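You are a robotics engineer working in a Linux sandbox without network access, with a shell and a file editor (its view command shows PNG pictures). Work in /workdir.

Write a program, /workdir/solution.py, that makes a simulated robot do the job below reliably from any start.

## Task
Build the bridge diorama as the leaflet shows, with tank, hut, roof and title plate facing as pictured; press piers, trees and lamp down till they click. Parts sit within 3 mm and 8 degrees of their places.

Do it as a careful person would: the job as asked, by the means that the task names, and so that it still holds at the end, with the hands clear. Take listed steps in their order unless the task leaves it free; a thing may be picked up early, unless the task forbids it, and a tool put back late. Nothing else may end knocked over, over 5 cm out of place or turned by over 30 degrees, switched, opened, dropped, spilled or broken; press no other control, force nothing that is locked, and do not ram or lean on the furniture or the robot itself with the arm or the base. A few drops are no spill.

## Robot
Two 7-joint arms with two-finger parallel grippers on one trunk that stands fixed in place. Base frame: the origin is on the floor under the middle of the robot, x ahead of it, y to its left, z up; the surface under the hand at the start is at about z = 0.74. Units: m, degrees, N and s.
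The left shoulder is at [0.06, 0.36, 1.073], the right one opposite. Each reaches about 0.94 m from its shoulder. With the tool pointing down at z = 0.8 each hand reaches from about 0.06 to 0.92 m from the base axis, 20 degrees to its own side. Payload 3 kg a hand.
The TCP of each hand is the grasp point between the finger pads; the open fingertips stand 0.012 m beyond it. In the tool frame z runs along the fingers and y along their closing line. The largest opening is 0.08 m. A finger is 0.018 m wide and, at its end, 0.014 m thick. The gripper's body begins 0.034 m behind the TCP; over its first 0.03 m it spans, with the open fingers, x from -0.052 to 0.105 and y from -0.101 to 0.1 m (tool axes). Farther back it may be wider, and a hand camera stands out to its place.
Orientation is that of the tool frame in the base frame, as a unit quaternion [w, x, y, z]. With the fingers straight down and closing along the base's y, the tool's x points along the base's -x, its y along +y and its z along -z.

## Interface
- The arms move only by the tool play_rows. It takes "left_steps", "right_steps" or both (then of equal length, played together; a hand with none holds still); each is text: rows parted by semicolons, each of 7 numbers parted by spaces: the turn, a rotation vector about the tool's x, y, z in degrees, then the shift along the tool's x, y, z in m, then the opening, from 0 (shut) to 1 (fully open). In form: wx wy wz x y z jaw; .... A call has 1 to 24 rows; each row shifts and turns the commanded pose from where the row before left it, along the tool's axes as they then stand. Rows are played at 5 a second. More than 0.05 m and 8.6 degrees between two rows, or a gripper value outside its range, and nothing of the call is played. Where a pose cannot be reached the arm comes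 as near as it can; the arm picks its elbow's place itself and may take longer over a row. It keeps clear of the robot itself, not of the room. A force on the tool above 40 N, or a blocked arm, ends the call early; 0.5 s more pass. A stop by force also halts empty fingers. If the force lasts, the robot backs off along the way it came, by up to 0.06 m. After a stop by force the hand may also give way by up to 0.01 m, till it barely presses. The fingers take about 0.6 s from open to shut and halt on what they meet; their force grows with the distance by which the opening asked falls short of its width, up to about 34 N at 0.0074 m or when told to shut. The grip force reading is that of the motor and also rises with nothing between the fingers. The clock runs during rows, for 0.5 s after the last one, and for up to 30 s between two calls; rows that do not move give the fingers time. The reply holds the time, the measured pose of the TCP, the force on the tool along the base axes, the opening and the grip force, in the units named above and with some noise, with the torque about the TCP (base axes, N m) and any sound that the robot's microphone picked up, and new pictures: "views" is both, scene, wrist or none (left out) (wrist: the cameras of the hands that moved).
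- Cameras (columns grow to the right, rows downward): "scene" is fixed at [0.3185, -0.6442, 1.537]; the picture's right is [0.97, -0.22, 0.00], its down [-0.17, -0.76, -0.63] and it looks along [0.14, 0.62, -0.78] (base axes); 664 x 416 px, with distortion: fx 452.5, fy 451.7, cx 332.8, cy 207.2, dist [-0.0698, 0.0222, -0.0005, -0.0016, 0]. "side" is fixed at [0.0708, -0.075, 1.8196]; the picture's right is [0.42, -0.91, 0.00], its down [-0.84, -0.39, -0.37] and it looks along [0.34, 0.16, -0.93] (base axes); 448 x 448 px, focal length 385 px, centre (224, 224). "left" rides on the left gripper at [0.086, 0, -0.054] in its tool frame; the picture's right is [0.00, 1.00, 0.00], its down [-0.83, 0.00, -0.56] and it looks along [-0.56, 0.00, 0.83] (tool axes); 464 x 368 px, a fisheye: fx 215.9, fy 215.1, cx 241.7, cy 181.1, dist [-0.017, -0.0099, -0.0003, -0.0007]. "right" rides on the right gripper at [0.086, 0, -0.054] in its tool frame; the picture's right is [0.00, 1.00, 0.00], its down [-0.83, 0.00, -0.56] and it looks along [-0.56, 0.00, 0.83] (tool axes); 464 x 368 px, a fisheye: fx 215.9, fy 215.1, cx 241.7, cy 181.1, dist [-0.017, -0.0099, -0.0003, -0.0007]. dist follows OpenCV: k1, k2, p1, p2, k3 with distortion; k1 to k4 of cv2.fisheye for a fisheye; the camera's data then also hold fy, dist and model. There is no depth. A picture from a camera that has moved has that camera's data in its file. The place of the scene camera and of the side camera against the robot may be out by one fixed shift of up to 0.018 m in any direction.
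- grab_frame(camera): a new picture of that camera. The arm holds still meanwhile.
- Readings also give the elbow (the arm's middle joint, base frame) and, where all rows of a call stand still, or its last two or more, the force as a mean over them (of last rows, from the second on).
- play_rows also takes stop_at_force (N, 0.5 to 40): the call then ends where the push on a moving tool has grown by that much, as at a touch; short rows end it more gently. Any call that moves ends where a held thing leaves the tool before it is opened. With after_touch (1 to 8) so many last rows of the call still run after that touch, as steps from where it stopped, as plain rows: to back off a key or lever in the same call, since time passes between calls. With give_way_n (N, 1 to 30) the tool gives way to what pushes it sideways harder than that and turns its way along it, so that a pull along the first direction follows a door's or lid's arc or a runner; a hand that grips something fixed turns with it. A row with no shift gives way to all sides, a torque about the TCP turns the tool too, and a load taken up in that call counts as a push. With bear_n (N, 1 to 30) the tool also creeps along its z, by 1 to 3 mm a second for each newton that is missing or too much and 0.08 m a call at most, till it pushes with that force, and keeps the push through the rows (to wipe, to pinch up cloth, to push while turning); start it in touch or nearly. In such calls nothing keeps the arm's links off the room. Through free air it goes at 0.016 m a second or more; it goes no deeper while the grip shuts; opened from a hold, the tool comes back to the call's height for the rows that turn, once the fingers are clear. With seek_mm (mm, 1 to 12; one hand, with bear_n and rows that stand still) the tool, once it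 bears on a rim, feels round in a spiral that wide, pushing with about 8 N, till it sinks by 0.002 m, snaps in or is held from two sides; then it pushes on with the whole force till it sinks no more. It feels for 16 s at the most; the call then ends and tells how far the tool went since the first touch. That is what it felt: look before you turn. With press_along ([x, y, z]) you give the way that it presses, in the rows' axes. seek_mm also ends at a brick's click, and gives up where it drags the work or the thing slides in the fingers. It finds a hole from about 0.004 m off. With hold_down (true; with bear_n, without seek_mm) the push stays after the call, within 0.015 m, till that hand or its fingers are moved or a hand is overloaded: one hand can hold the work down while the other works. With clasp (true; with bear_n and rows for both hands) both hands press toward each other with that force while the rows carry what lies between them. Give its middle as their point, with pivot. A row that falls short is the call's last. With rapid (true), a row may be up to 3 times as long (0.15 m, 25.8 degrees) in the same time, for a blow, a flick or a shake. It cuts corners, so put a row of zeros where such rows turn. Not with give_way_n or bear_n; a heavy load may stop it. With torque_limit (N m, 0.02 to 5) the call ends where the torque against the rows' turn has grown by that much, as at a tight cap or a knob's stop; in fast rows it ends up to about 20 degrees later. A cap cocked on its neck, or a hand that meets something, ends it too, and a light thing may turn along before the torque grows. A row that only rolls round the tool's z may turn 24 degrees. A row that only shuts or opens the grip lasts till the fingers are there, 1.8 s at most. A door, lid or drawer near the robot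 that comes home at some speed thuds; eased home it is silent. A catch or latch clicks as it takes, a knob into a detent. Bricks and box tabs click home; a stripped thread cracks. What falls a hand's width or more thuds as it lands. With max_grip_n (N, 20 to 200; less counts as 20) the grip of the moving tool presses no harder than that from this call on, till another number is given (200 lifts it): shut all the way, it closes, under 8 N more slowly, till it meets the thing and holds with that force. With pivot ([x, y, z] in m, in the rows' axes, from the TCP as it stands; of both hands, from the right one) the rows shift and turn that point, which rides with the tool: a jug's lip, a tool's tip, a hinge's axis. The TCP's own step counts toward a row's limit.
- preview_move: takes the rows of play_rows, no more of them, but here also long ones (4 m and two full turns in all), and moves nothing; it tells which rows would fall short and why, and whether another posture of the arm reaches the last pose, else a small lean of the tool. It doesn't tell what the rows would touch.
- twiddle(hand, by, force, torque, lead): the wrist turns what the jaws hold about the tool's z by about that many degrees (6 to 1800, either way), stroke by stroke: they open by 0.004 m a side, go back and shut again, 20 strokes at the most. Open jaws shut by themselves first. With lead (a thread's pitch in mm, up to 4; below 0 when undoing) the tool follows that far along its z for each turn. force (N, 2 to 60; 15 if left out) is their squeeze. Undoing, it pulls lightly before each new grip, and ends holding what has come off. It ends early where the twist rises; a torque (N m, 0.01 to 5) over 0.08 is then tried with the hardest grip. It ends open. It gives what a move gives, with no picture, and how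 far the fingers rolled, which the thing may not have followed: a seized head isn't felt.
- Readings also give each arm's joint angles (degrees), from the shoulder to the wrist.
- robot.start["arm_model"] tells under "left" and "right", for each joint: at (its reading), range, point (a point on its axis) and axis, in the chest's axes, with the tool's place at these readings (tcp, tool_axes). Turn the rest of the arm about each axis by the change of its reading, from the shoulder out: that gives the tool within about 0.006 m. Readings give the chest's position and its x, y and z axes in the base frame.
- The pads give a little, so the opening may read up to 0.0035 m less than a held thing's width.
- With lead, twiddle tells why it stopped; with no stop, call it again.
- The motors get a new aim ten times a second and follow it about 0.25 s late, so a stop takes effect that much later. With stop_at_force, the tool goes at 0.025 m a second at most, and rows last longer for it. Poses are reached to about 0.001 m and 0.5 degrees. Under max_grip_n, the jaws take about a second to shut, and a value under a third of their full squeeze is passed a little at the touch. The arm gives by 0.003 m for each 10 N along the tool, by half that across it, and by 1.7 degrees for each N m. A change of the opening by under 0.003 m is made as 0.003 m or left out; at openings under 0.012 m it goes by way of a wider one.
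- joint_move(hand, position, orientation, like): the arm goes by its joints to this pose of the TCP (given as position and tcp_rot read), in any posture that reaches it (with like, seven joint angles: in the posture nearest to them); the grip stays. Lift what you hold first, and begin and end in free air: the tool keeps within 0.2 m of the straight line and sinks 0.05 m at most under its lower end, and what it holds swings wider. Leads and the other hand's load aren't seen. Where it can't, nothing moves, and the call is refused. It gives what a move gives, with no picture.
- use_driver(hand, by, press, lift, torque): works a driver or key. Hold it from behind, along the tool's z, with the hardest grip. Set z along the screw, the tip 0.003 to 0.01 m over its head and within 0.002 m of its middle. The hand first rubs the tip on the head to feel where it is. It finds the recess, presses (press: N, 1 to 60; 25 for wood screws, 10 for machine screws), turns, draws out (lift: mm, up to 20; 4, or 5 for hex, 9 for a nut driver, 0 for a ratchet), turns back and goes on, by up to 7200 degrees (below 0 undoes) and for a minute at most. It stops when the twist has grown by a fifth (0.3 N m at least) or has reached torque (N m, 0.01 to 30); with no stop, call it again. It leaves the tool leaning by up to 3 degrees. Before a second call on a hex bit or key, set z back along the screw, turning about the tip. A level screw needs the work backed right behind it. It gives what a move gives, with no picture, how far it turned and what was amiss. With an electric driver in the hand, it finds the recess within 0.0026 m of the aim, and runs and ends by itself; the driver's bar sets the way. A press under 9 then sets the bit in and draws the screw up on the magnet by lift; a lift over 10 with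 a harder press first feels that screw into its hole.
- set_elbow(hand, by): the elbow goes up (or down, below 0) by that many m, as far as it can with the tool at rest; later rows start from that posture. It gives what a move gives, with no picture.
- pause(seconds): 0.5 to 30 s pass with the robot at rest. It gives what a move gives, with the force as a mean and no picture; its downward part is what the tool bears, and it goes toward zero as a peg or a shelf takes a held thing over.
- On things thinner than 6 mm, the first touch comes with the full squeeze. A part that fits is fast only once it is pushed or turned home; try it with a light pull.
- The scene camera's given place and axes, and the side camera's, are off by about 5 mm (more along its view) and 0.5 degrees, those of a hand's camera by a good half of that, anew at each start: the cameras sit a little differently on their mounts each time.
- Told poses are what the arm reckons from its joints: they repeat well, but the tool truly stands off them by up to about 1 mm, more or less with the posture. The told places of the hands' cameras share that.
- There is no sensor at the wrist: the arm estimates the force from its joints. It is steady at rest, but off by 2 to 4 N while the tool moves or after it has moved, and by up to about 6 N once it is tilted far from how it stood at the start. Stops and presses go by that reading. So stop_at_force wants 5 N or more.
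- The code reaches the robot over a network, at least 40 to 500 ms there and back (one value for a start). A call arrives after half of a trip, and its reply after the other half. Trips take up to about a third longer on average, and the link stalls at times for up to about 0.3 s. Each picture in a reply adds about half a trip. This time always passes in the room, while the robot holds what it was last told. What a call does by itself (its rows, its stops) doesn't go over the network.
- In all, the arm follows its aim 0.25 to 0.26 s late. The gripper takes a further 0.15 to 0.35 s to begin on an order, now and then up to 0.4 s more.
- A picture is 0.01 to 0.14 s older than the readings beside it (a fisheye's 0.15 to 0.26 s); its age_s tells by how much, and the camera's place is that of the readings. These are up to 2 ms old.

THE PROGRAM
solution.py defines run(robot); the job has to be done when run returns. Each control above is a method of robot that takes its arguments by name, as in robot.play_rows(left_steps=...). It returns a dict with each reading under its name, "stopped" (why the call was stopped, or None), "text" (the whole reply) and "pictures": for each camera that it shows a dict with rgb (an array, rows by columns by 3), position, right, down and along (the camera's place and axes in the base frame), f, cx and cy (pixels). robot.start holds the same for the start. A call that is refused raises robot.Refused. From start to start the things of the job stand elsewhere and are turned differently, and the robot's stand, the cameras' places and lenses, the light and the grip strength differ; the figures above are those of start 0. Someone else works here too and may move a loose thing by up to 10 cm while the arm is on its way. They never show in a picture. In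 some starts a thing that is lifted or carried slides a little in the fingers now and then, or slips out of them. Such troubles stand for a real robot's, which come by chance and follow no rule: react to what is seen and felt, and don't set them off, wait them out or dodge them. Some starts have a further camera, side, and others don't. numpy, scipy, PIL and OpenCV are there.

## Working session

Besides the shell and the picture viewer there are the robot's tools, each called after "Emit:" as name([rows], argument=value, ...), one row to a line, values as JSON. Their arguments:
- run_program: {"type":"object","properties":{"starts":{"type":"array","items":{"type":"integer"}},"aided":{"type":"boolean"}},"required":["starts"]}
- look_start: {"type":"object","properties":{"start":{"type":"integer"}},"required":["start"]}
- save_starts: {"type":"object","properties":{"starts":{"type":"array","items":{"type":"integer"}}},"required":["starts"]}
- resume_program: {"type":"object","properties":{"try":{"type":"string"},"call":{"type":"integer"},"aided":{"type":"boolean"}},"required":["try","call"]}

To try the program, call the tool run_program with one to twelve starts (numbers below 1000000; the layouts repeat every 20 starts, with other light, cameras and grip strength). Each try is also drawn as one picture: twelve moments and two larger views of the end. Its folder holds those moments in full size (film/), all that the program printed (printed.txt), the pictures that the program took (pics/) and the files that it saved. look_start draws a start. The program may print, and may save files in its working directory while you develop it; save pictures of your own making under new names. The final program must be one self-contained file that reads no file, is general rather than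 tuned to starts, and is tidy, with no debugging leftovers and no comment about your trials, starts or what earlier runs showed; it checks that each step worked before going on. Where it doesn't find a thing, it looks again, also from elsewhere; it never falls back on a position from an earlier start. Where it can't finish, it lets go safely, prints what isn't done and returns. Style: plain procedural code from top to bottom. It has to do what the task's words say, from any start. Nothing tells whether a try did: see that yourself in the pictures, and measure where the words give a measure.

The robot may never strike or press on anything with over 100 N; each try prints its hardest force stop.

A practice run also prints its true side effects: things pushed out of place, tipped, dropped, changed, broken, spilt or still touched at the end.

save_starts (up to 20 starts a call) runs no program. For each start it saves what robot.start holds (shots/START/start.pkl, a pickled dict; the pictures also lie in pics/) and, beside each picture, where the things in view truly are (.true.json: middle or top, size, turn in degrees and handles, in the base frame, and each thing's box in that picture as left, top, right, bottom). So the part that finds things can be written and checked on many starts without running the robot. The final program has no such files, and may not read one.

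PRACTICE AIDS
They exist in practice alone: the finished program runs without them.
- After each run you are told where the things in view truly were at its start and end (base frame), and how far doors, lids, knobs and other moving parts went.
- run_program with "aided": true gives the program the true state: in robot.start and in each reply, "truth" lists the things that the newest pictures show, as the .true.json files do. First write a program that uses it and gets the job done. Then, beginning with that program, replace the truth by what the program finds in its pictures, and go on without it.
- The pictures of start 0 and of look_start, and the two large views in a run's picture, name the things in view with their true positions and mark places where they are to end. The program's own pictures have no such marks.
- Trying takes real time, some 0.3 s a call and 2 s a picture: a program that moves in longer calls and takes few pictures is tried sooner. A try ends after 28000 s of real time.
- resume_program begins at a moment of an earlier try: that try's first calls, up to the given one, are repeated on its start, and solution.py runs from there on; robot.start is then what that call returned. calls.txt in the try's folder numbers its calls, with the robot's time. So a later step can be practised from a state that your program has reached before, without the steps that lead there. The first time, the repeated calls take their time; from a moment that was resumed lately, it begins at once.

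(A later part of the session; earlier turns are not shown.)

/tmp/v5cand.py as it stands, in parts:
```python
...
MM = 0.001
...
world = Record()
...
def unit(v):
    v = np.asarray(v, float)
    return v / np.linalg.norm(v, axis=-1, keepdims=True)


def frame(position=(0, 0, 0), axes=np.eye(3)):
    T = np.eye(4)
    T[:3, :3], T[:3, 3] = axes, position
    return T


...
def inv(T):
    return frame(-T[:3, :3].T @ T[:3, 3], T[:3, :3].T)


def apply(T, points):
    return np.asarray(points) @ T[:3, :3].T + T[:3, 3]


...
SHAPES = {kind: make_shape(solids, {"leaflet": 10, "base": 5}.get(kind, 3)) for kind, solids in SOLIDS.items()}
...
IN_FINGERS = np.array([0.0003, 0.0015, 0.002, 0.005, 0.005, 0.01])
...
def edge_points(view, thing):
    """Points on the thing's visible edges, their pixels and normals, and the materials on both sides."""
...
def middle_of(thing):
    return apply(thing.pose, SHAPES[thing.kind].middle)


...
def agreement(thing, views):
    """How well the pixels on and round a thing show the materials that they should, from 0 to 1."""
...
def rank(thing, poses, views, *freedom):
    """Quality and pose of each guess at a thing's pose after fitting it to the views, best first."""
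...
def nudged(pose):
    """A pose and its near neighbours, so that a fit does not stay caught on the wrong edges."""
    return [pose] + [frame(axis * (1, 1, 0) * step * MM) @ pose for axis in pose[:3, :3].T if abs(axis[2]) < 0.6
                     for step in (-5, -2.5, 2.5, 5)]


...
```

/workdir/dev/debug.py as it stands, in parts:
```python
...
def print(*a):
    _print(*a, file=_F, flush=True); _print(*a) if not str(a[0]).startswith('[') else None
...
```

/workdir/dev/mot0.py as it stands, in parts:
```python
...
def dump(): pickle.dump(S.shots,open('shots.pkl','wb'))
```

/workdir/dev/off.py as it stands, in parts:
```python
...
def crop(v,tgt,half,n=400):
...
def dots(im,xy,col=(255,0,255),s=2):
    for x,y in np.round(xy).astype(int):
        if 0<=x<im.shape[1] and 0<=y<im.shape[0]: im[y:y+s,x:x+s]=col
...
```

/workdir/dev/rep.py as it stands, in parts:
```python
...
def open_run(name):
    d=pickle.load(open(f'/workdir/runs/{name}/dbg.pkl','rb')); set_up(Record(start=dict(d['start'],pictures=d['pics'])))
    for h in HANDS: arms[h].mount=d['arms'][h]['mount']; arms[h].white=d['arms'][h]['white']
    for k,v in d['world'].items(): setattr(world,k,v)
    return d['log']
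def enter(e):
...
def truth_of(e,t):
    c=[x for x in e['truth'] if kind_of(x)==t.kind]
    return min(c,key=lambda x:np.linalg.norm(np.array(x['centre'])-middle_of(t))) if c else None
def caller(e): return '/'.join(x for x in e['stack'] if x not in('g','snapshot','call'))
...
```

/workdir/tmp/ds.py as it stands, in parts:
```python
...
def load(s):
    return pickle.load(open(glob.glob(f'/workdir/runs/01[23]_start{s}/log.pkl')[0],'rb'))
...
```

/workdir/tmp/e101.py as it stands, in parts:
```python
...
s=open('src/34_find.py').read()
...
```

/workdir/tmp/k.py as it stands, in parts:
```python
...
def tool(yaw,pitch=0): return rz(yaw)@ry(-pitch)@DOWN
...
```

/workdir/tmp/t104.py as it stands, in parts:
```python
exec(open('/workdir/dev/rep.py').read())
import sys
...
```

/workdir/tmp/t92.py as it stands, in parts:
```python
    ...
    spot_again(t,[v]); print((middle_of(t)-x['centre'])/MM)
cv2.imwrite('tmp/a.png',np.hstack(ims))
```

```bash
cd /workdir && cp tmp/final_v4.py solution.py; for s in 159 166 127; do echo == $s; cut -c1-170 runs/059_start$s/log.txt | grep -v "shut \|facing"; done
```

```text
== 159
[71 89s p20]   calibrated True est-true [-1.1 -1.   0.5] yaw 0.2 tilt 0.0/0
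[71 89s p20] survey cpu 48 ['base', 'leaflet', 'deck', 'tank', 'roof', 'truss', 'truss', 'plate', 'tree', 'tree', 'pier', 'pier', 'hut', 'lamp'] {'left': array([-2. , -0.
[71 89s p20] PLAN pier cpu 1.7: lay l 2.3 w15 tilt30 at [451.7 214.2] gcost 0.0 sag 0 > l 0.5 w15 tilt60 at [487. 460.]
[78 130s p21]   spot pier True cpu 1.4 est-true [-1.  -1.9  0. ]  tilt 90.0/90
[82 138s p21]   pick True gap 14.9
[86 144s p22]   load gap 14.9 slid [ 0.4  0.4 -0.9] est-true [ 0.2 -0.3  0.3] yaw -0.1 tilt 0.1/1
[91 151s p22] PLAN pier cpu 0.5: insert l 0.0 w20 tilt0 at [487. 460.] gcost 0.0 sag 0 > l 0.8 w20 tilt0 at [644.4 127. ]
[96 157s p23]   spot pier True cpu 1.0 est-true [-0.6 -1.   0. ] yaw -0.1 tilt 0.0/0
[100 164s p23]   pick True gap 19.3
[104 170s p24]   load gap 19.3 slid [ 0.4  0.1 -0.6] est-true [-0.2 -1.  -1.2] yaw 0.1 tilt 0.2/0
[104 170s p24]     base est-true [-1.  -1.3  0.5] yaw 0.3 tilt 0.0/0
[107 174s p25]   load gap 19.3 slid [ 0.4  0.1 -0.5] est-true [ 0.4 -0.5  0. ] yaw 0.1 tilt 0.5/1
[107 174s p25]     base est-true [-0.9 -1.2  0.5] yaw 0.3 tilt 0.0/0
[109 177s p25]     TAP pier height 1.0 F [ 0.3 -0.2  1.5] TRUE off base-axes [ 0.  -0.7  2. ] tap-axes [-0.7 0.0] yaw 1.0 tilt 0
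[114 183s p25]     press True F 25.8 (unloaded -2.0)
[117 187s p25] PLAN pier cpu 1.4: lay l 0.3 w15 tilt30 at [542.  503.3] gcost 0.0 sag 0 > l 0.4 w15 tilt60 at [502. 550.]
[124 198s p26]   spot pier True cpu 1.3 est-true [-0.1 -1.2  0. ]  tilt 90.0/90
[128 206s p26]   pick True gap 14.9
[132 211s p27]   load gap 14.9 slid [ 0.4  0.3 -0.6] est-true [ 0.9 -0.1  0.1] yaw -0.2 tilt 0.1/0
[137 219s p27] PLAN pier cpu 0.5: insert l 0.1 w20 tilt0 at [502. 550.] gcost 0.0 sag 0 > l 0.8 w20 tilt0 at [643.6  46.8]
[142 225s p28]   spot pier True cpu 1.1 est-true [0.1 2.  0. ] yaw -0.1 tilt 0.0/0
[146 232s p28]   pick True gap 19.3
[150 238s p29]   load gap 19.3 slid [-0.6  0.3 -3.1] est-true [ 1.9 -0.9 -2.7] yaw 0.4 tilt 0.3/0
[150 238s p29]     base est-true [-1.1 -1.4  0.5] yaw 0.3 tilt 0.0/0
[153 242s p30]   load gap 19.3 slid [-0.3  0.3 -3.7] est-true [ 2.  -0.6 -4.4] yaw 0.4 tilt 0.1/1
[153 242s p30]     base est-true [-1.  -1.2  0.5] yaw 0.3 tilt 0.0/0
[155 246s p30]     TAP pier height 0.5 F [ 0.1  0.2 -1.1] TRUE off base-axes [ 1.  -2.3  4. ] tap-axes [-2.3 -1.0] yaw 0.0 tilt 1
[158 249s p30]     press False F 8.0 (unloaded -1.4)
[169 264s p30]     press True F 23.3 (unloaded -1.1)
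Stopped: enough.
Not done: deck, tank, truss, truss, plate, hut, roof, lamp, tree, tree
[171 268s p30] END cpu 61
== 166
[70 91s p20]   calibrated True est-true [-0.1  0.   0.5] yaw -0.2 tilt 0.0/0
[70 91s p20] survey cpu 47 ['base', 'leaflet', 'deck', 'tank', 'roof', 'truss', 'truss', 'plate', 'tree', 'tree', 'pier', 'pier', 'hut', 'lamp'] {'left': array([ 2.1, -1.
[70 91s p20] PLAN pier cpu 4.3: lay l 0.7 w20.00000000042139 tilt0 at [419.4 404.3] gcost 0.6 sag 13 > l 0.0 w20.00000000042139 tilt0 at [535.5 231.3]
[76 130s p21]   spot pier True cpu 0.9 est-true [-0.4  0.  -0. ]  tilt 90.0/90
[80 137s p21]   pick True gap 19.8
[84 143s p22]   load gap 19.8 slid [-0.4 -0.2 -0.4] est-true [-0.6  0.8 -0. ]  tilt 89.5/90
[89 150s p22] PLAN pier cpu 2.6: lay l 0.7 w15 tilt30 at [535.5 231.3] gcost 0.0 sag 0 > l 2.7 w15 tilt60 at [527. 160.]
[96 164s p23]   spot pier True cpu 1.3 est-true [-0.2  2.3  0. ]  tilt 90.0/90
[100 172s p23]   pick True gap 15.0
[105 179s p24]   load gap 15.0 slid [-0.  -0.2 -1.2] est-true [-0.   0.1  0. ] yaw -0.1 tilt 0.1/1
[110 186s p24] PLAN pier cpu 0.7: insert l 0.1 w20 tilt0 at [527. 160.] gcost 0.0 sag 0 > l 0.8 w20 tilt0 at [377.5 104. ]
[115 192s p25]   spot pier True cpu 0.9 est-true [-0.   0.7 -0. ] yaw -0.2 tilt 0.0/0
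[119 199s p25]   pick True gap 19.5
[122 202s p26]   load gap 19.5 slid [ 0.7  0.1 -0.3] est-true [ 0.2  0.5 -0.5] yaw -0.4 tilt 0.1/0
[122 202s p26]     base est-true [-0.   0.2  0.5] yaw -0.2 tilt 0.0/0
[125 206s p27]   load gap 19.5 slid [ 0.5  0.2 -0.2] est-true [ 0.1  0.7 -0.8] yaw -0.4 tilt 0.2/0
[125 206s p27]     base est-true [-0.1  0.1  0.5] yaw -0.2 tilt 0.0/0
[127 210s p27]     TAP pier height 1.4 F [-1.6  0.1  3.1] TRUE off base-axes [-0.  -0.3  2. ] tap-axes [0.3 -0.0] yaw 0.0 tilt 0
[129 213s p27]     press True F 14.0 (unloaded 0.8)
[132 216s p27] PLAN pier cpu 2.1: lay l 0.4 w26.000000000159346 tilt22 at [273.6 531.1] gcost 0.9 sag 10 > l 0.2 w26.000000000159346 tilt22 at [422. 638.]
[137 224s p28]   spot pier True cpu 1.1 est-true [-0.4  0.1  0. ]  tilt 90.0/90
[141 232s p28]   pick True gap 19.8
[144 235s p29]   load gap 19.8 slid [ 0.2 -2.7 -0.1] est-true [-0.4  0.7 -0.2]  tilt 90.2/90
[149 243s p29] PLAN pier cpu 1.3: lay l 1.6 w15 tilt30 at [422. 638.] gcost 0.0 sag 0 > l 1.1 w15 tilt60 at [362. 625.]
[154 251s p30]   spot pier True cpu 1.5 est-true [-1.  -0.2 -0. ]  tilt 90.0/90
[158 259s p30]   pick True gap 15.0
[162 264s p31]   load gap 15.0 slid [-0.1  0.3 -1.9] est-true [ 0.3 -0.7 -0.5] yaw 0.2 tilt 0.3/4
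[167 272s p31] PLAN pier cpu 0.5: insert l 0.2 w20 tilt0 at [362. 625.] gcost 0.0 sag 0 > l 1.3 w20 tilt0 at [376.4 184.1]
[172 277s p32]   spot pier True cpu 1.0 est-true [-0.5 -0.1 -0. ] yaw -0.1 tilt 0.0/0
[176 285s p32]   pick True gap 19.5
[179 288s p33]   load gap 19.5 slid [ 0.7  0.2 -0.5] est-true [-0.3  1.1  0.1] yaw -0.4 tilt 0.2/0
[179 288s p33]     base est-true [-0.5  0.2  0.5] yaw -0.2 tilt 0.0/0
[182 292s p34]   load gap 19.5 slid [ 0.5  0.1 -0.4] est-true [ 0.2  0.4 -0.2] yaw -0.4 tilt 0.3/0
[182 292s p34]     base est-true [-0.3  0.4  0.5] yaw -0.2 tilt 0.0/0
[184 296s p34]     TAP pier height 1.6 F [-1.  -2.   1.7] TRUE off base-axes [0.  0.3 2. ] tap-axes [-0.3 0.0] yaw 0.0 tilt 0
[185 297s p34]     press True F 7.6 (unloaded 0.6)
Stopped: enough.
Not done: deck, tank, truss, truss, plate, hut, roof, lamp, tree, tree
[189 302s p34] END cpu 70
== 127
[70 87s p20]   calibrated True est-true [ 0.  -0.3  0.5] yaw -0.1 tilt 0.0/0
[70 87s p20] survey cpu 49 ['base', 'leaflet', 'deck', 'tank', 'roof', 'truss', 'truss', 'plate', 'tree', 'tree', 'pier', 'pier', 'hut', 'lamp'] {'left': array([-1.8,  0.
[70 87s p20] PLAN pier cpu 1.5: lay l 0.3 w15 tilt30 at [304.7 132.7] gcost 0.0 sag 0 > l 1.2 w15 tilt60 at [607. 580.]
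[77 129s p21]   spot pier True cpu 1.6 est-true [ 0.5 -0.8 -0. ]  tilt 90.0/90
[81 137s p21]   pick True gap 14.7
[85 143s p22]   load gap 14.7 slid [ 0.4 -0.3 -0.2] est-true [ 1.6 -0.1  0.7] yaw -0.1 tilt 0.2/1
[90 150s p22] PLAN pier cpu 0.4: insert l 0.1 w20 tilt0 at [607. 580.] gcost 0.0 sag 0 > l 0.8 w20 tilt0 at [466.  154.7]
[95 156s p23]   spot pier True cpu 0.9 est-true [ 0.7 -0.8  0. ] yaw 0.0 tilt 0.0/0
[99 161s p23]    play_rows stopped: stopped in row 5 (left hand): the held thing left the tool; the commanded pose is now the measured one heard: None
Setback: the pier has slipped out of the fingers.
[117 184s p27]   examined pier True cpu 7 at [606.8 579.2] est-true [ 0.8 -0.9 -0. ]  tilt 90.0/90
[117 184s p27] PLAN pier cpu 1.3: lay l 0.8 w15 tilt30 at [607.1 555.8] gcost 0.0 sag 0 > l 1.8 w15 tilt60 at [667. 535.]
[121 197s p28]   spot pier True cpu 0.2 est-true [ 0.8 -0.9 -0. ]  tilt 90.0/90
[125 203s p28]   pick True gap 14.7
[129 209s p29]   load gap 14.7 slid [ 0.  -0.  -0.8] est-true [ 0.3 -0.9  0.3] yaw 0.2 tilt 0.4/1
[134 216s p29] PLAN pier cpu 0.5: insert l 0.1 w20 tilt0 at [667. 535.] gcost 0.0 sag 0 > l 0.8 w20 tilt0 at [466.  154.7]
[139 222s p30]   spot pier True cpu 1.1 est-true [ 0.8 -0.9  0. ] yaw -0.1 tilt 0.0/0
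[142 227s p31]   pick False gap 32.5
[142 227s p31] PLAN pier cpu 0.5: insert l 0.1 w20 tilt0 at [666.7 533.9] gcost 0.0 sag 0 > l 0.8 w20 tilt0 at [466.  154.7]
[146 232s p32]   spot pier True cpu 0.9 est-true [ 0.8 -0.8  0. ] yaw -0.1 tilt 0.0/0
[150 238s p32]   pick True gap 19.2
[154 242s p33]   load gap 19.2 slid [ 0.6 -0.1 -0.2] est-true [ 0.5 -0.4 -0.6] yaw 0.1 tilt 0.2/0
[154 242s p33]     base est-true [ 0.1 -0.6  0.5] yaw 0.0 tilt 0.0/0
[157 246s p34]   load gap 19.2 slid [ 0.5 -0.2 -0.2] est-true [ 0.5 -1.3 -0.5] yaw 0.1 tilt 0.3/0
[157 246s p34]     base est-true [ 0.1 -0.4  0.5] yaw 0.1 tilt 0.0/0
[159 250s p34]     TAP pier height 1.1 F [-1.5  0.7  1.1] TRUE off base-axes [0. 0. 2.] tap-axes [-0.0 -0.0] yaw 0.0 tilt 0
[162 254s p34]     press True F 16.4 (unloaded 0.3)
[165 258s p34] PLAN pier cpu 5.5: lay r 0.7 w20.00000000050989 tilt0 at [360.5 376.5] gcost 0.6 sag 12 > r 0.1 w20.00000000050989 tilt0 at [ 460.7 -118.5]
[171 274s p35]   spot pier True cpu 1.3 est-true [ 0.2  0.2 -0. ]  tilt 90.0/90
[175 281s p35]   pick True gap 19.9
[179 286s p36]   load gap 19.9 slid [ 0.6 -0.2  0.1] est-true [ 0.4 -0.4  0.2]  tilt 90.0/90
[184 293s p36] PLAN pier cpu 2.7: lay r 0.3 w15 tilt30 at [ 460.7 -118.5] gcost 0.0 sag 0 > r 1.2 w15 tilt60 at [ 472. -125.]
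[189 302s p37]   spot pier True cpu 1.2 est-true [-0.9  0.3  0. ]  tilt 90.0/90
[193 310s p37]   pick True gap 14.7
[198 317s p38]   load gap 14.7 slid [ 0.3 -0.8 -1.3] est-true [ 0.4 -0.3 -0.1] yaw 0.1 tilt 0.3/1
[203 324s p38] PLAN pier cpu 0.7: insert r 0.1 w20 tilt0 at [ 472. -125.] gcost 0.0 sag 0 > r 0.9 w20 tilt0 at [466.1  74.6]
[208 330s p39]   spot pier True cpu 0.7 est-true [ 0.2 -0.3 -0. ] yaw -0.3 tilt 0.0/0
[212 337s p39]   pick True gap 19.2
[216 342s p40]   load gap 19.2 slid [-0.6  0.3 -0.2] est-true [-0.3 -0.3 -0.6] yaw 0.0 tilt 0.3/0
[216 342s p40]     base est-true [-0.7 -0.2  0.5] yaw -0.0 tilt 0.0/0
[219 347s p41]   load gap 19.2 slid [-0.6  0.3 -0.2] est-true [-0.8  0.7 -0.6] yaw -0.1 tilt 0.2/0
[219 347s p41]     base est-true [-0.7  0.   0.5] yaw -0.1 tilt 0.0/0
[221 350s p41]     TAP pier height 1.4 F [0.7 0.3 1.4] TRUE off base-axes [0. 0. 2.] tap-axes [-0.0 0.0] yaw 0.0 tilt 0
[225 355s p41]     press True F 20.6 (unloaded -0.3)
Stopped: enough.
Not done: deck, tank, truss, truss, plate, hut, roof, lamp, tree, tree
[229 362s p41] END cpu 83
```

```bash
cd /workdir && cat dev/rep.py; cat dev/off.py | head -40; sed -n 1,200p src/34_find.py | grep -n "def " ; grep -n "def rank" -A32 src/34_find.py; grep -n "def nudged" -A8 src/*.py; grep -n "def agreement" -A28 src/*.py
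```

```text
# replay harness for debug runs
exec(open('/workdir/dev/off.py').read())
def open_run(name):
    d=pickle.load(open(f'/workdir/runs/{name}/dbg.pkl','rb')); set_up(Record(start=dict(d['start'],pictures=d['pics'])))
    for h in HANDS: arms[h].mount=d['arms'][h]['mount']; arms[h].white=d['arms'][h]['white']
    for k,v in d['world'].items(): setattr(world,k,v)
    return d['log']
def enter(e):
    world.reading=e['reading']; p=dict(e['pic']); p['rgb']=cv2.imdecode(p['rgb'],1)
    v=make_view(e['hand'],p); v.e=e; import copy
    world.things=[Record(**{"tumbled":False,**copy.deepcopy(t)}) for t in e["things"]]
    for h in HANDS: arms[h].load=None
    for t in world.things:
        if t.hand: t.pose=v.tool@inv(getattr(t,'held',t.grasp.pose)); arms[t.hand].load=t
    if len(world.things)>1: world.base,world.leaflet=world.things[:2]
    return v
def truth_of(e,t):
    c=[x for x in e['truth'] if kind_of(x)==t.kind]
    return min(c,key=lambda x:np.linalg.norm(np.array(x['centre'])-middle_of(t))) if c else None
def caller(e): return '/'.join(x for x in e['stack'] if x not in('g','snapshot','call'))
def from_pics(run,name,gap=49.5):
    import json
    p=json.load(open(f'/workdir/runs/{run}/pics/{name}.json')); p['rgb']=cv2.imread(f'/workdir/runs/{run}/pics/{name}.png')[...,::-1]
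    h=name.split('_')[1]; tool=told_camera(p)@inv(arms[h].told_mount)
    world.reading={h+'_position':tool[:3,3],h+'_finger_gap':gap*MM}
    return make_view(h,p)
# offline harness: exec sources, load dataset views
import sys,glob; sys.path[:0]=['/workdir','/workdir/tmp','/workdir/dev']
for f in sorted(glob.glob('/workdir/src/*.py')): exec(compile(open(f).read(),f,'exec'))
from ds import load,things as tthings,named
from mont import mont
import pickle,time
np.set_printoptions(precision=2,suppress=True,linewidth=200)
KIND={'diorama base':'base','bridge pier':'pier','bridge deck':'deck','bridge truss':'truss','forest green model':'tank','title plate':'plate','model tree':'tree'}
def kind_of(x):
    n=x['name'].split()[-1]; n={'model':'tank'}.get(n,n)
    if x['name']=='diorama leaflet': return 'leaflet'
    return n if n in SHAPES and n!='leaflet' else None
def true_thing(x):
    k=kind_of(x); c=np.array(x['centre'])
    if x['tilt']>45:
        T=frame(c)@turn('z',x['yaw']+180)@turn('y',x['tilt'])@frame(-SHAPES[k].middle)
        if k=='pier': T[2,3]=TABLE+.010
        if k=='tree': T[2,3]=TABLE+.013
    else: T=on_table(c[0],c[1],x['yaw'])
    return Record(kind=k,name=k,pose=T,hand=None,truth=x)
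def true_things(e): return [true_thing(x) for x in tthings(e) if kind_of(x) in SHAPES]
def open_start(s):
    d=load(s); set_up(Record(start=dict(d['start'],pictures=d['pics']))); vs=[]
    for e in d['log']:
        world.reading=e['reading']; v=make_view(e['hand'],e['pic']); v.tag=e['tag']; v.e=e; vs.append(v)
    return vs
def crop(v,tgt,half,n=400):
    p=camera(v)[:3,3]; d=np.array(tgt)-p; L=np.linalg.norm(d); d/=L
    r=unit(np.cross(d,camera(v)[:3,1]*-1)); u=np.cross(d,r)
    g=(np.arange(n)-n/2+.5)/(n/2)*half
    uv=project(v,np.array(tgt)+g[None,:,None]*r+g[:,None,None]*u).astype(np.float32)
    im=cv2.remap(v.rgb[...,::-1].copy(),uv,None,cv2.INTER_CUBIC)
    im=np.clip(255*(im.clip(0)/255)**.7,0,255).astype(np.uint8)
    def to(P):
        Q=P-p; return np.c_[Q@r,Q@u]/(Q@d)[:,None]*L/half*n/2+n/2-.5
    return im,to
def dots(im,xy,col=(255,0,255),s=2):
    for x,y in np.round(xy).astype(int):
        if 0<=x<im.shape[1] and 0<=y<im.shape[0]: im[y:y+s,x:x+s]=col
GRID=np.stack(np.meshgrid(np.arange(464.),np.arange(368.)),-1)
9:def level_grid(x0, x1, y0, y1, cell, height=TABLE):
14:def square_grid(centre, half, cell):
20:def covered(view, things, grid, only=None):
32:def grown(mask, cells):
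36:def evidence(view, materials, grid, known):
47:def overview(views, materials, grid, known):
57:def balance_white(views):
69:def measure_table(views):
79:def over_table(point):
83:def resting(kind, attitude, x, y):
90:def settled(kind, pose):
100:def middle_of(thing):
104:def variants(kind, pose):
110:def nearest_variant(kind, pose, like):
117:def both_ways(pose):
121:def mismatch(kind, pose, like):
126:def clearest(views, point, known, count=3):
128:    def shows(view):
135:def match_outline(kind, rests, views, centre, reach, known):
158:def agreement(thing, views):
173:def rank(thing, poses, views, *freedom):
182:def rank_fallen(thing, poses, views):
191:def nudged(pose):
197:def others(thing):
173:def rank(thing, poses, views, *freedom):
174-    """Quality and pose of each guess at a thing's pose after fitting it to the views, best first."""
175-    ranked = []
176-    for pose in poses:
177-        guess = Record(name=thing.name, kind=thing.kind, pose=pose)
178-        ranked.append((math.sqrt(refine(guess, views, *freedom) * agreement(guess, views)), guess.pose))
179-    return sorted(ranked, key=lambda entry: -entry[0])
180-
181-
182:def rank_fallen(thing, poses, views):
183-    """Like rank, for a part that may lie in any way; to lie flat is likelier, and to lean on nothing is not."""
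184-    loose = rank(thing, poses, views, FALLEN)
185-    flat = rank(thing, [settled(thing.kind, pose) for _, pose in loose[:5]], views)
186-    ranked = [(quality + FLAT_BONUS, pose) for quality, pose in flat]
187-    ranked += [(quality - 2 * FLAT_BONUS * (room_round(thing, pose) > 8 * MM), pose) for quality, pose in loose]
188-    return sorted(ranked, key=lambda entry: -entry[0])
189-
190-
191-def nudged(pose):
192-    """A pose and its near neighbours, so that a fit does not stay caught on the wrong edges."""
193-    return [pose] + [frame(axis * (1, 1, 0) * step * MM) @ pose for axis in pose[:3, :3].T if abs(axis[2]) < 0.6
194-                     for step in (-5, -2.5, 2.5, 5)]
195-
196-
197-def others(thing):
198-    return [other_thing for other_thing in world.things if other_thing.name != thing.name and not other_thing.lost]
199-
200-
201-def loose_parts():
202-    return [thing for thing in world.things if thing.kind not in FIXTURES and thing.seat is None]
203-
204-
205-def likely_places(thing, views, around=None, reach=0.15):
206-    """The middles of patches in a thing's colours that no other known thing accounts for, best first."""
207-    kind, known = thing.kind, others(thing)
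208-    size, cell = min(SHAPES[kind].radius, 0.1), 3 * MM
209-    grid = level_grid(world.front, world.back, world.right, world.left - 0.015, cell, TABLE + min(size / 3, 0.03))
210-    like = overview(views, ["paper"] if kind == "leaflet" else LOOKS[kind].split(), grid, known)[0]
211-    bare, seen = overview(views, ["table"], grid, known)
212-    crowd = cv2.GaussianBlur(seen * (1 - bare), (0, 0), size / cell) * (kind not in FIXTURES)
213-    blobs, places = cv2.GaussianBlur(like, (0, 0), size / cell / 3) / (crowd + 0.05), []
214-    centre, reach = ((0, 0, 0), WORK_REACH) if around is None else (around, reach)
src/34_find.py:191:def nudged(pose):
src/34_find.py-192-    """A pose and its near neighbours, so that a fit does not stay caught on the wrong edges."""
src/34_find.py-193-    return [pose] + [frame(axis * (1, 1, 0) * step * MM) @ pose for axis in pose[:3, :3].T if abs(axis[2]) < 0.6
src/34_find.py-194-                     for step in (-5, -2.5, 2.5, 5)]
src/34_find.py-195-
src/34_find.py-196-
src/34_find.py-197-def others(thing):
src/34_find.py-198-    return [other_thing for other_thing in world.things if other_thing.name != thing.name and not other_thing.lost]
src/34_find.py-199-
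src/34_find.py:158:def agreement(thing, views):
src/34_find.py-159-    """How well the pixels on and round a thing show the materials that they should, from 0 to 1."""
src/34_find.py-160-    shape = SHAPES[thing.kind]
src/34_find.py-161-    points = apply(thing.pose, shape.skin[::len(shape.skin) // 700 + 1])
src/34_find.py-162-    likes, materials = [], []
src/34_find.py-163-    for view in views:
src/34_find.py-164-        pixels = project(view, points) + np.random.default_rng(0).normal(0, 3, (len(points), 2))
src/34_find.py-165-        _, material, _, index = trace(view, pixels, scene_for(view, thing))
src/34_find.py-166-        like = likeness(tones(view, sample(view.rgb, pixels[None])[0]), material)
src/34_find.py-167-        own = usable(view, pixels) & (index <= 0)
src/34_find.py-168-        likes, materials = np.r_[likes, like[own]], np.r_[materials, material[own]]
src/34_find.py-169-    weights = (np.bincount(materials.astype(int), minlength=1) + 10.0)[materials.astype(int)] ** -0.7
src/34_find.py-170-    return (likes * weights).sum() / max(weights.sum(), 2)
src/34_find.py-171-
src/34_find.py-172-
src/34_find.py-173-def rank(thing, poses, views, *freedom):
src/34_find.py-174-    """Quality and pose of each guess at a thing's pose after fitting it to the views, best first."""
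src/34_find.py-175-    ranked = []
src/34_find.py-176-    for pose in poses:
src/34_find.py-177-        guess = Record(name=thing.name, kind=thing.kind, pose=pose)
src/34_find.py-178-        ranked.append((math.sqrt(refine(guess, views, *freedom) * agreement(guess, views)), guess.pose))
src/34_find.py-179-    return sorted(ranked, key=lambda entry: -entry[0])
src/34_find.py-180-
src/34_find.py-181-
src/34_find.py-182-def rank_fallen(thing, poses, views):
src/34_find.py-183-    """Like rank, for a part that may lie in any way; to lie flat is likelier, and to lean on nothing is not."""
src/34_find.py-184-    loose = rank(thing, poses, views, FALLEN)
src/34_find.py-185-    flat = rank(thing, [settled(thing.kind, pose) for _, pose in loose[:5]], views)
src/34_find.py-186-    ranked = [(quality + FLAT_BONUS, pose) for quality, pose in flat]
```

```bash
cd /workdir && export OMP_NUM_THREADS=1 OPENBLAS_NUM_THREADS=1; cat > tmp/p159.py <<'EOF'
exec(open('/workdir/dev/rep.py').read())
L=open_run('059_start159'); T=[]
for i in (22,27,29):
    e=L[i]; v=enter(e); c=[t for t in world.things if t.kind=='pier' and t.seat is None]
    p=min(c,key=lambda t:np.linalg.norm(middle_of(t)-v.tool[:3,3])); x=truth_of(e,p)
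    print(i,caller(e),'prior-true',(middle_of(p)-x['centre'])/MM)
    im,to=crop(v,middle_of(p),0.06,500); T.append(im.copy())
    if not p.hand:
        for q,pose in rank(p,nudged(p.pose),[v]):
            g=Record(name=p.name,kind='pier',pose=pose.copy()); print('  q %.3f'%q,(middle_of(g)-x['centre'])/MM,'agree %.3f'%agreement(g,[v]))
        g=Record(name=p.name,kind='pier',pose=rank(p,nudged(p.pose),[v])[0][1]); dots(im,to(edge_points(v,g)[0]))
    else:
        dots(im,to(edge_points(v,p)[0]))
    T.append(im)
cv2.imwrite('tmp/a.png',np.vstack([np.hstack(T[0::2]),np.hstack(T[1::2])]))
EOF
python3 tmp/p159.py
```

```text
22 fill_seat/fill_seat/advance/pick prior-true [-0.04 -0.    0.  ]
  q 0.627 [-0.63 -3.07 -0.  ] agree 0.864
  q 0.626 [-0.63 -1.04  0.  ] agree 0.864
  q 0.625 [-0.63 -1.04  0.  ] agree 0.864
  q 0.625 [-0.63 -1.05  0.  ] agree 0.864
  q 0.625 [-0.63 -1.04  0.  ] agree 0.864
  q 0.625 [-0.63 -1.04  0.  ] agree 0.864
  q 0.618 [-0.63 -2.91 -0.  ] agree 0.864
  q 0.586 [-0.62  5.15  0.  ] agree 0.850
  q 0.554 [-0.62  2.19  0.  ] agree 0.861
27 fill_seat/fill_seat/advance/pick prior-true [0.96 0.   0.  ]
  q 0.579 [0.08 2.02 0.  ] agree 0.813
  q 0.568 [ 0.1  -0.94 -0.  ] agree 0.827
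  q 0.560 [ 0.11 -0.5  -0.  ] agree 0.828
  q 0.556 [ 0.11 -0.46 -0.  ] agree 0.828
  q 0.554 [ 0.11 -0.44 -0.  ] agree 0.828
  q 0.554 [ 0.11 -0.44 -0.  ] agree 0.828
  q 0.553 [ 0.11 -0.44 -0.  ] agree 0.828
  q 0.507 [ 0.06 -3.62 -0.  ] agree 0.823
  q 0.488 [ 0.1   2.99 -0.  ] agree 0.814
29 advance/insert/line_up/look_at_load prior-true [ 2.44 -0.88 -0.7 ]
```

View /workdir/tmp/a.png

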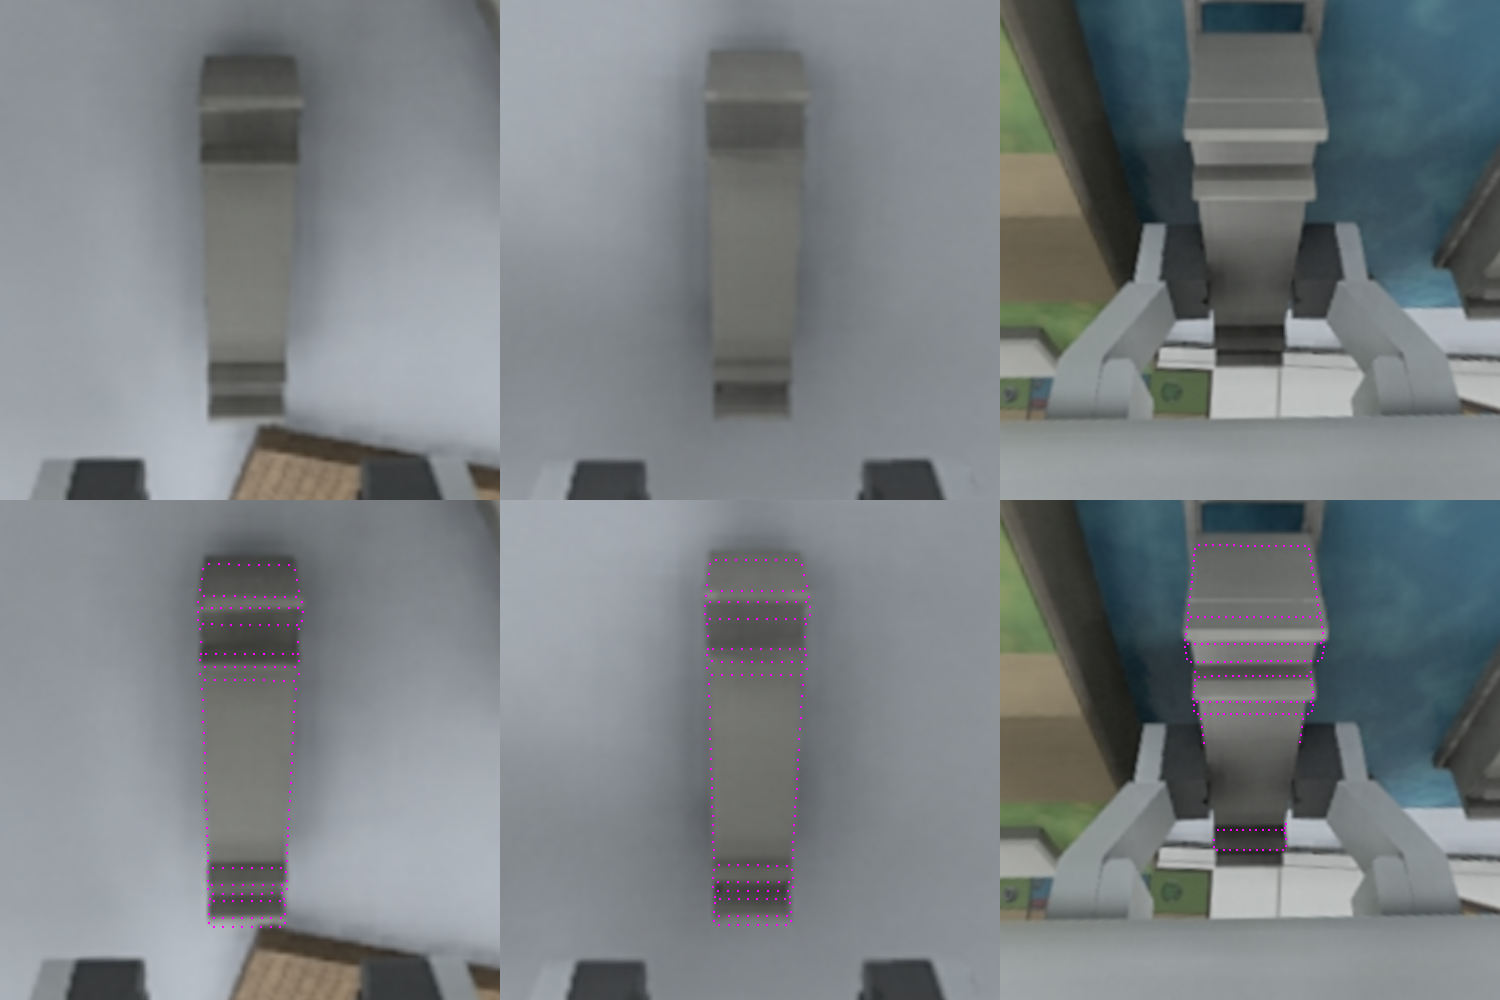

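```bash
cd /workdir && export OMP_NUM_THREADS=1 OPENBLAS_NUM_THREADS=1; nproc; ls runs/*/dbg.pkl | wc -l; cat > tmp/inhand.py <<'EOF'
exec(open('/workdir/dev/rep.py').read())
from multiprocessing import Pool
KINDS=sys.argv[1].split(',')
def job(run):
    out=[]
    try: L=open_run(run)
    except Exception as ex: return out
    seen=set()
    for i,e in enumerate(L):
        if not caller(e).endswith('line_up/look_at_load'): continue
        held=[t for t in e['things'] if t['hand']]
        if not held or held[0]['kind'] not in KINDS or (held[0]['name'] in seen): continue
        seen.add(held[0]['name'])
        try:
            v=enter(e); p=[t for t in world.things if t.hand][0]; p.pose=v.tool@inv(p.grasp.pose)
            for t in world.things: t.lost=getattr(t,'lost',False)
        except Exception as ex: continue
        x=truth_of(e,p); b=truth_of(e,world.base)
        if not x or not b: continue
        level=unit(np.cross(v.tool[:3,1],(0,0,1))); axes=np.array([level,np.cross((0,0,1),level),(0,0,1)]).T
        bias=(middle_of(world.base)-b['centre'])*(1,1,0)
        rows=[]
        for d in (-6,-4.5,-3,-1.5,0,1.5,3,4.5,6):
            q,pose=rank(p,[frame(level*d*MM)@p.pose],[v],IN_FINGERS,axes)[0]
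            err=(apply(pose,SHAPES[p.kind].middle)-x['centre']-bias)@axes/MM
            rows.append((q,err[0],err[2],((pose[:3,3]-p.pose[:3,3])@axes/MM)[2]))
        out.append((run,i,p.kind,np.array(rows),((middle_of(p)-x['centre']-bias)@axes/MM)))
    return out
runs=[r.split('/')[1] for r in sorted(glob.glob('runs/0[2-5]*/dbg.pkl'))]
with Pool(4) as P: R=sum(P.map(job,runs),[])
pickle.dump(R,open('tmp/inhand_%s.pkl'%KINDS[0],'wb')); print(len(R))
EOF
time python3 tmp/inhand.py pier; python3 - <<'EOF'
import pickle,numpy as np
np.set_printoptions(precision=2,suppress=True,linewidth=200)
R=pickle.load(open('/workdir/tmp/inhand_pier.pkl','rb'))
Q=np.array([r[3] for r in R]); print('mean q',Q[:,:,0].mean(0)); print('mean err x',Q[:,:,1].mean(0)); print('mean err z',Q[:,:,2].mean(0))
print('argmax',np.bincount(Q[:,:,0].argmax(1),minlength=9))
for r in R:
    k=r[3][:,0].argmax()
    if abs(k-4)>1 or abs(r[4][0])>1.6: print(r[0],r[1],'nominal err',r[4],'q',r[3][:,0],'best err',r[3][k,1:3])
EOF
```

```text
1
123
143
mean q [0.44 0.46 0.48 0.59 0.63 0.61 0.5  0.49 0.5 ]
mean err x [-5.85 -4.25 -2.57 -0.8   0.22  1.11  2.59  4.41  5.96]
mean err z [ 0.48 -0.08  0.21  0.2  -0.17 -0.37 -0.25 -0.66 -0.33]
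argmax [ 0  0  1 16 44 77  2  1  2]
020_start41 25 nominal err [ 2.7   0.22 -0.5 ] q [0.43 0.46 0.58 0.54 0.5  0.45 0.44 0.49 0.54] best err [ 0.28 -0.53]
022_start42 25 nominal err [ 2.39  0.02 -0.1 ] q [0.44 0.54 0.62 0.65 0.43 0.46 0.51 0.62 0.62] best err [ 0.74 -0.42]
022_start42 32 nominal err [-1.79 -0.38  0.3 ] q [0.36 0.46 0.47 0.52 0.62 0.65 0.53 0.47 0.49] best err [-0.26 -0.15]
022_start49 44 nominal err [-28.85 -46.46   0.4 ] q [0.4  0.49 0.5  0.56 0.45 0.39 0.47 0.52 0.56] best err [-22.8   -0.59]
022_start50 30 nominal err [1.96 0.45 0.1 ] q [0.44 0.55 0.61 0.68 0.6  0.47 0.48 0.61 0.63] best err [ 0.7  -0.21]
027_start53 25 nominal err [-1.72  0.73  0.1 ] q [0.43 0.43 0.49 0.55 0.58 0.58 0.55 0.44 0.48] best err [-0.33  0.09]
027_start56 35 nominal err [1.61 0.2  3.1 ] q [0.44 0.52 0.45 0.52 0.42 0.57 0.58 0.48 0.44] best err [4.27 2.07]
028_start61 30 nominal err [1.87 0.08 1.3 ] q [0.47 0.54 0.59 0.62 0.51 0.43 0.52 0.58 0.47] best err [ 0.48 -0.1 ]
028_start66 32 nominal err [1.64 0.82 0.4 ] q [0.44 0.43 0.58 0.65 0.5  0.43 0.46 0.44 0.46] best err [ 0.31 -0.07]
029_start67 30 nominal err [ 2.25 -0.   -0.2 ] q [0.47 0.63 0.7  0.7  0.72 0.52 0.53 0.62 0.56] best err [ 1.4 -0.7]
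029_start73 30 nominal err [ 1.69  0.26 -0.5 ] q [0.53 0.59 0.63 0.72 0.55 0.43 0.48 0.57 0.6 ] best err [ 0.45 -1.03]
029_start78 25 nominal err [ 2.03 -0.37 -0.6 ] q [0.42 0.43 0.56 0.62 0.48 0.43 0.49 0.43 0.45] best err [ 0.79 -1.01]
029_start78 30 nominal err [-1.6  -1.06 -0.2 ] q [0.4  0.36 0.4  0.46 0.57 0.61 0.52 0.48 0.5 ] best err [-0.02 -0.54]
032_start83 55 nominal err [-0.   -0.37  3.2 ] q [0.42 0.49 0.54 0.46 0.56 0.54 0.53 0.56 0.5 ] best err [4.2  2.91]
033_start87 43 nominal err [-1.7  -0.16 -0.2 ] q [0.3  0.32 0.43 0.51 0.6  0.62 0.49 0.46 0.41] best err [-0.26 -0.43]
033_start93 25 nominal err [2.71 0.13 0.  ] q [0.46 0.52 0.59 0.64 0.54 0.42 0.46 0.54 0.56] best err [ 1.2  -0.39]
039_start116 30 nominal err [ 1.91 -0.77  0.  ] q [0.48 0.49 0.61 0.65 0.51 0.43 0.45 0.58 0.61] best err [ 0.58 -0.1 ]
039_start96 30 nominal err [-2.29  0.03 -0.8 ] q [0.39 0.39 0.44 0.56 0.64 0.7  0.53 0.5  0.51] best err [-0.61 -1.02]
039_start98 30 nominal err [-2.61 -0.94  0.1 ] q [0.42 0.37 0.48 0.5  0.58 0.72 0.74 0.51 0.49] best err [ 0.18 -0.61]
041_start13 30 nominal err [-0.22  0.1   4.1 ] q [0.41 0.45 0.48 0.49 0.47 0.49 0.5  0.56 0.58] best err [5.52 4.1 ]
059_start159 28 nominal err [3.45 0.06 0.4 ] q [0.43 0.63 0.67 0.72 0.45 0.44 0.46 0.52 0.57] best err [ 1.79 -0.41]
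real	0m37.152s
user	1m8.472s
sys	0m3.824s
```

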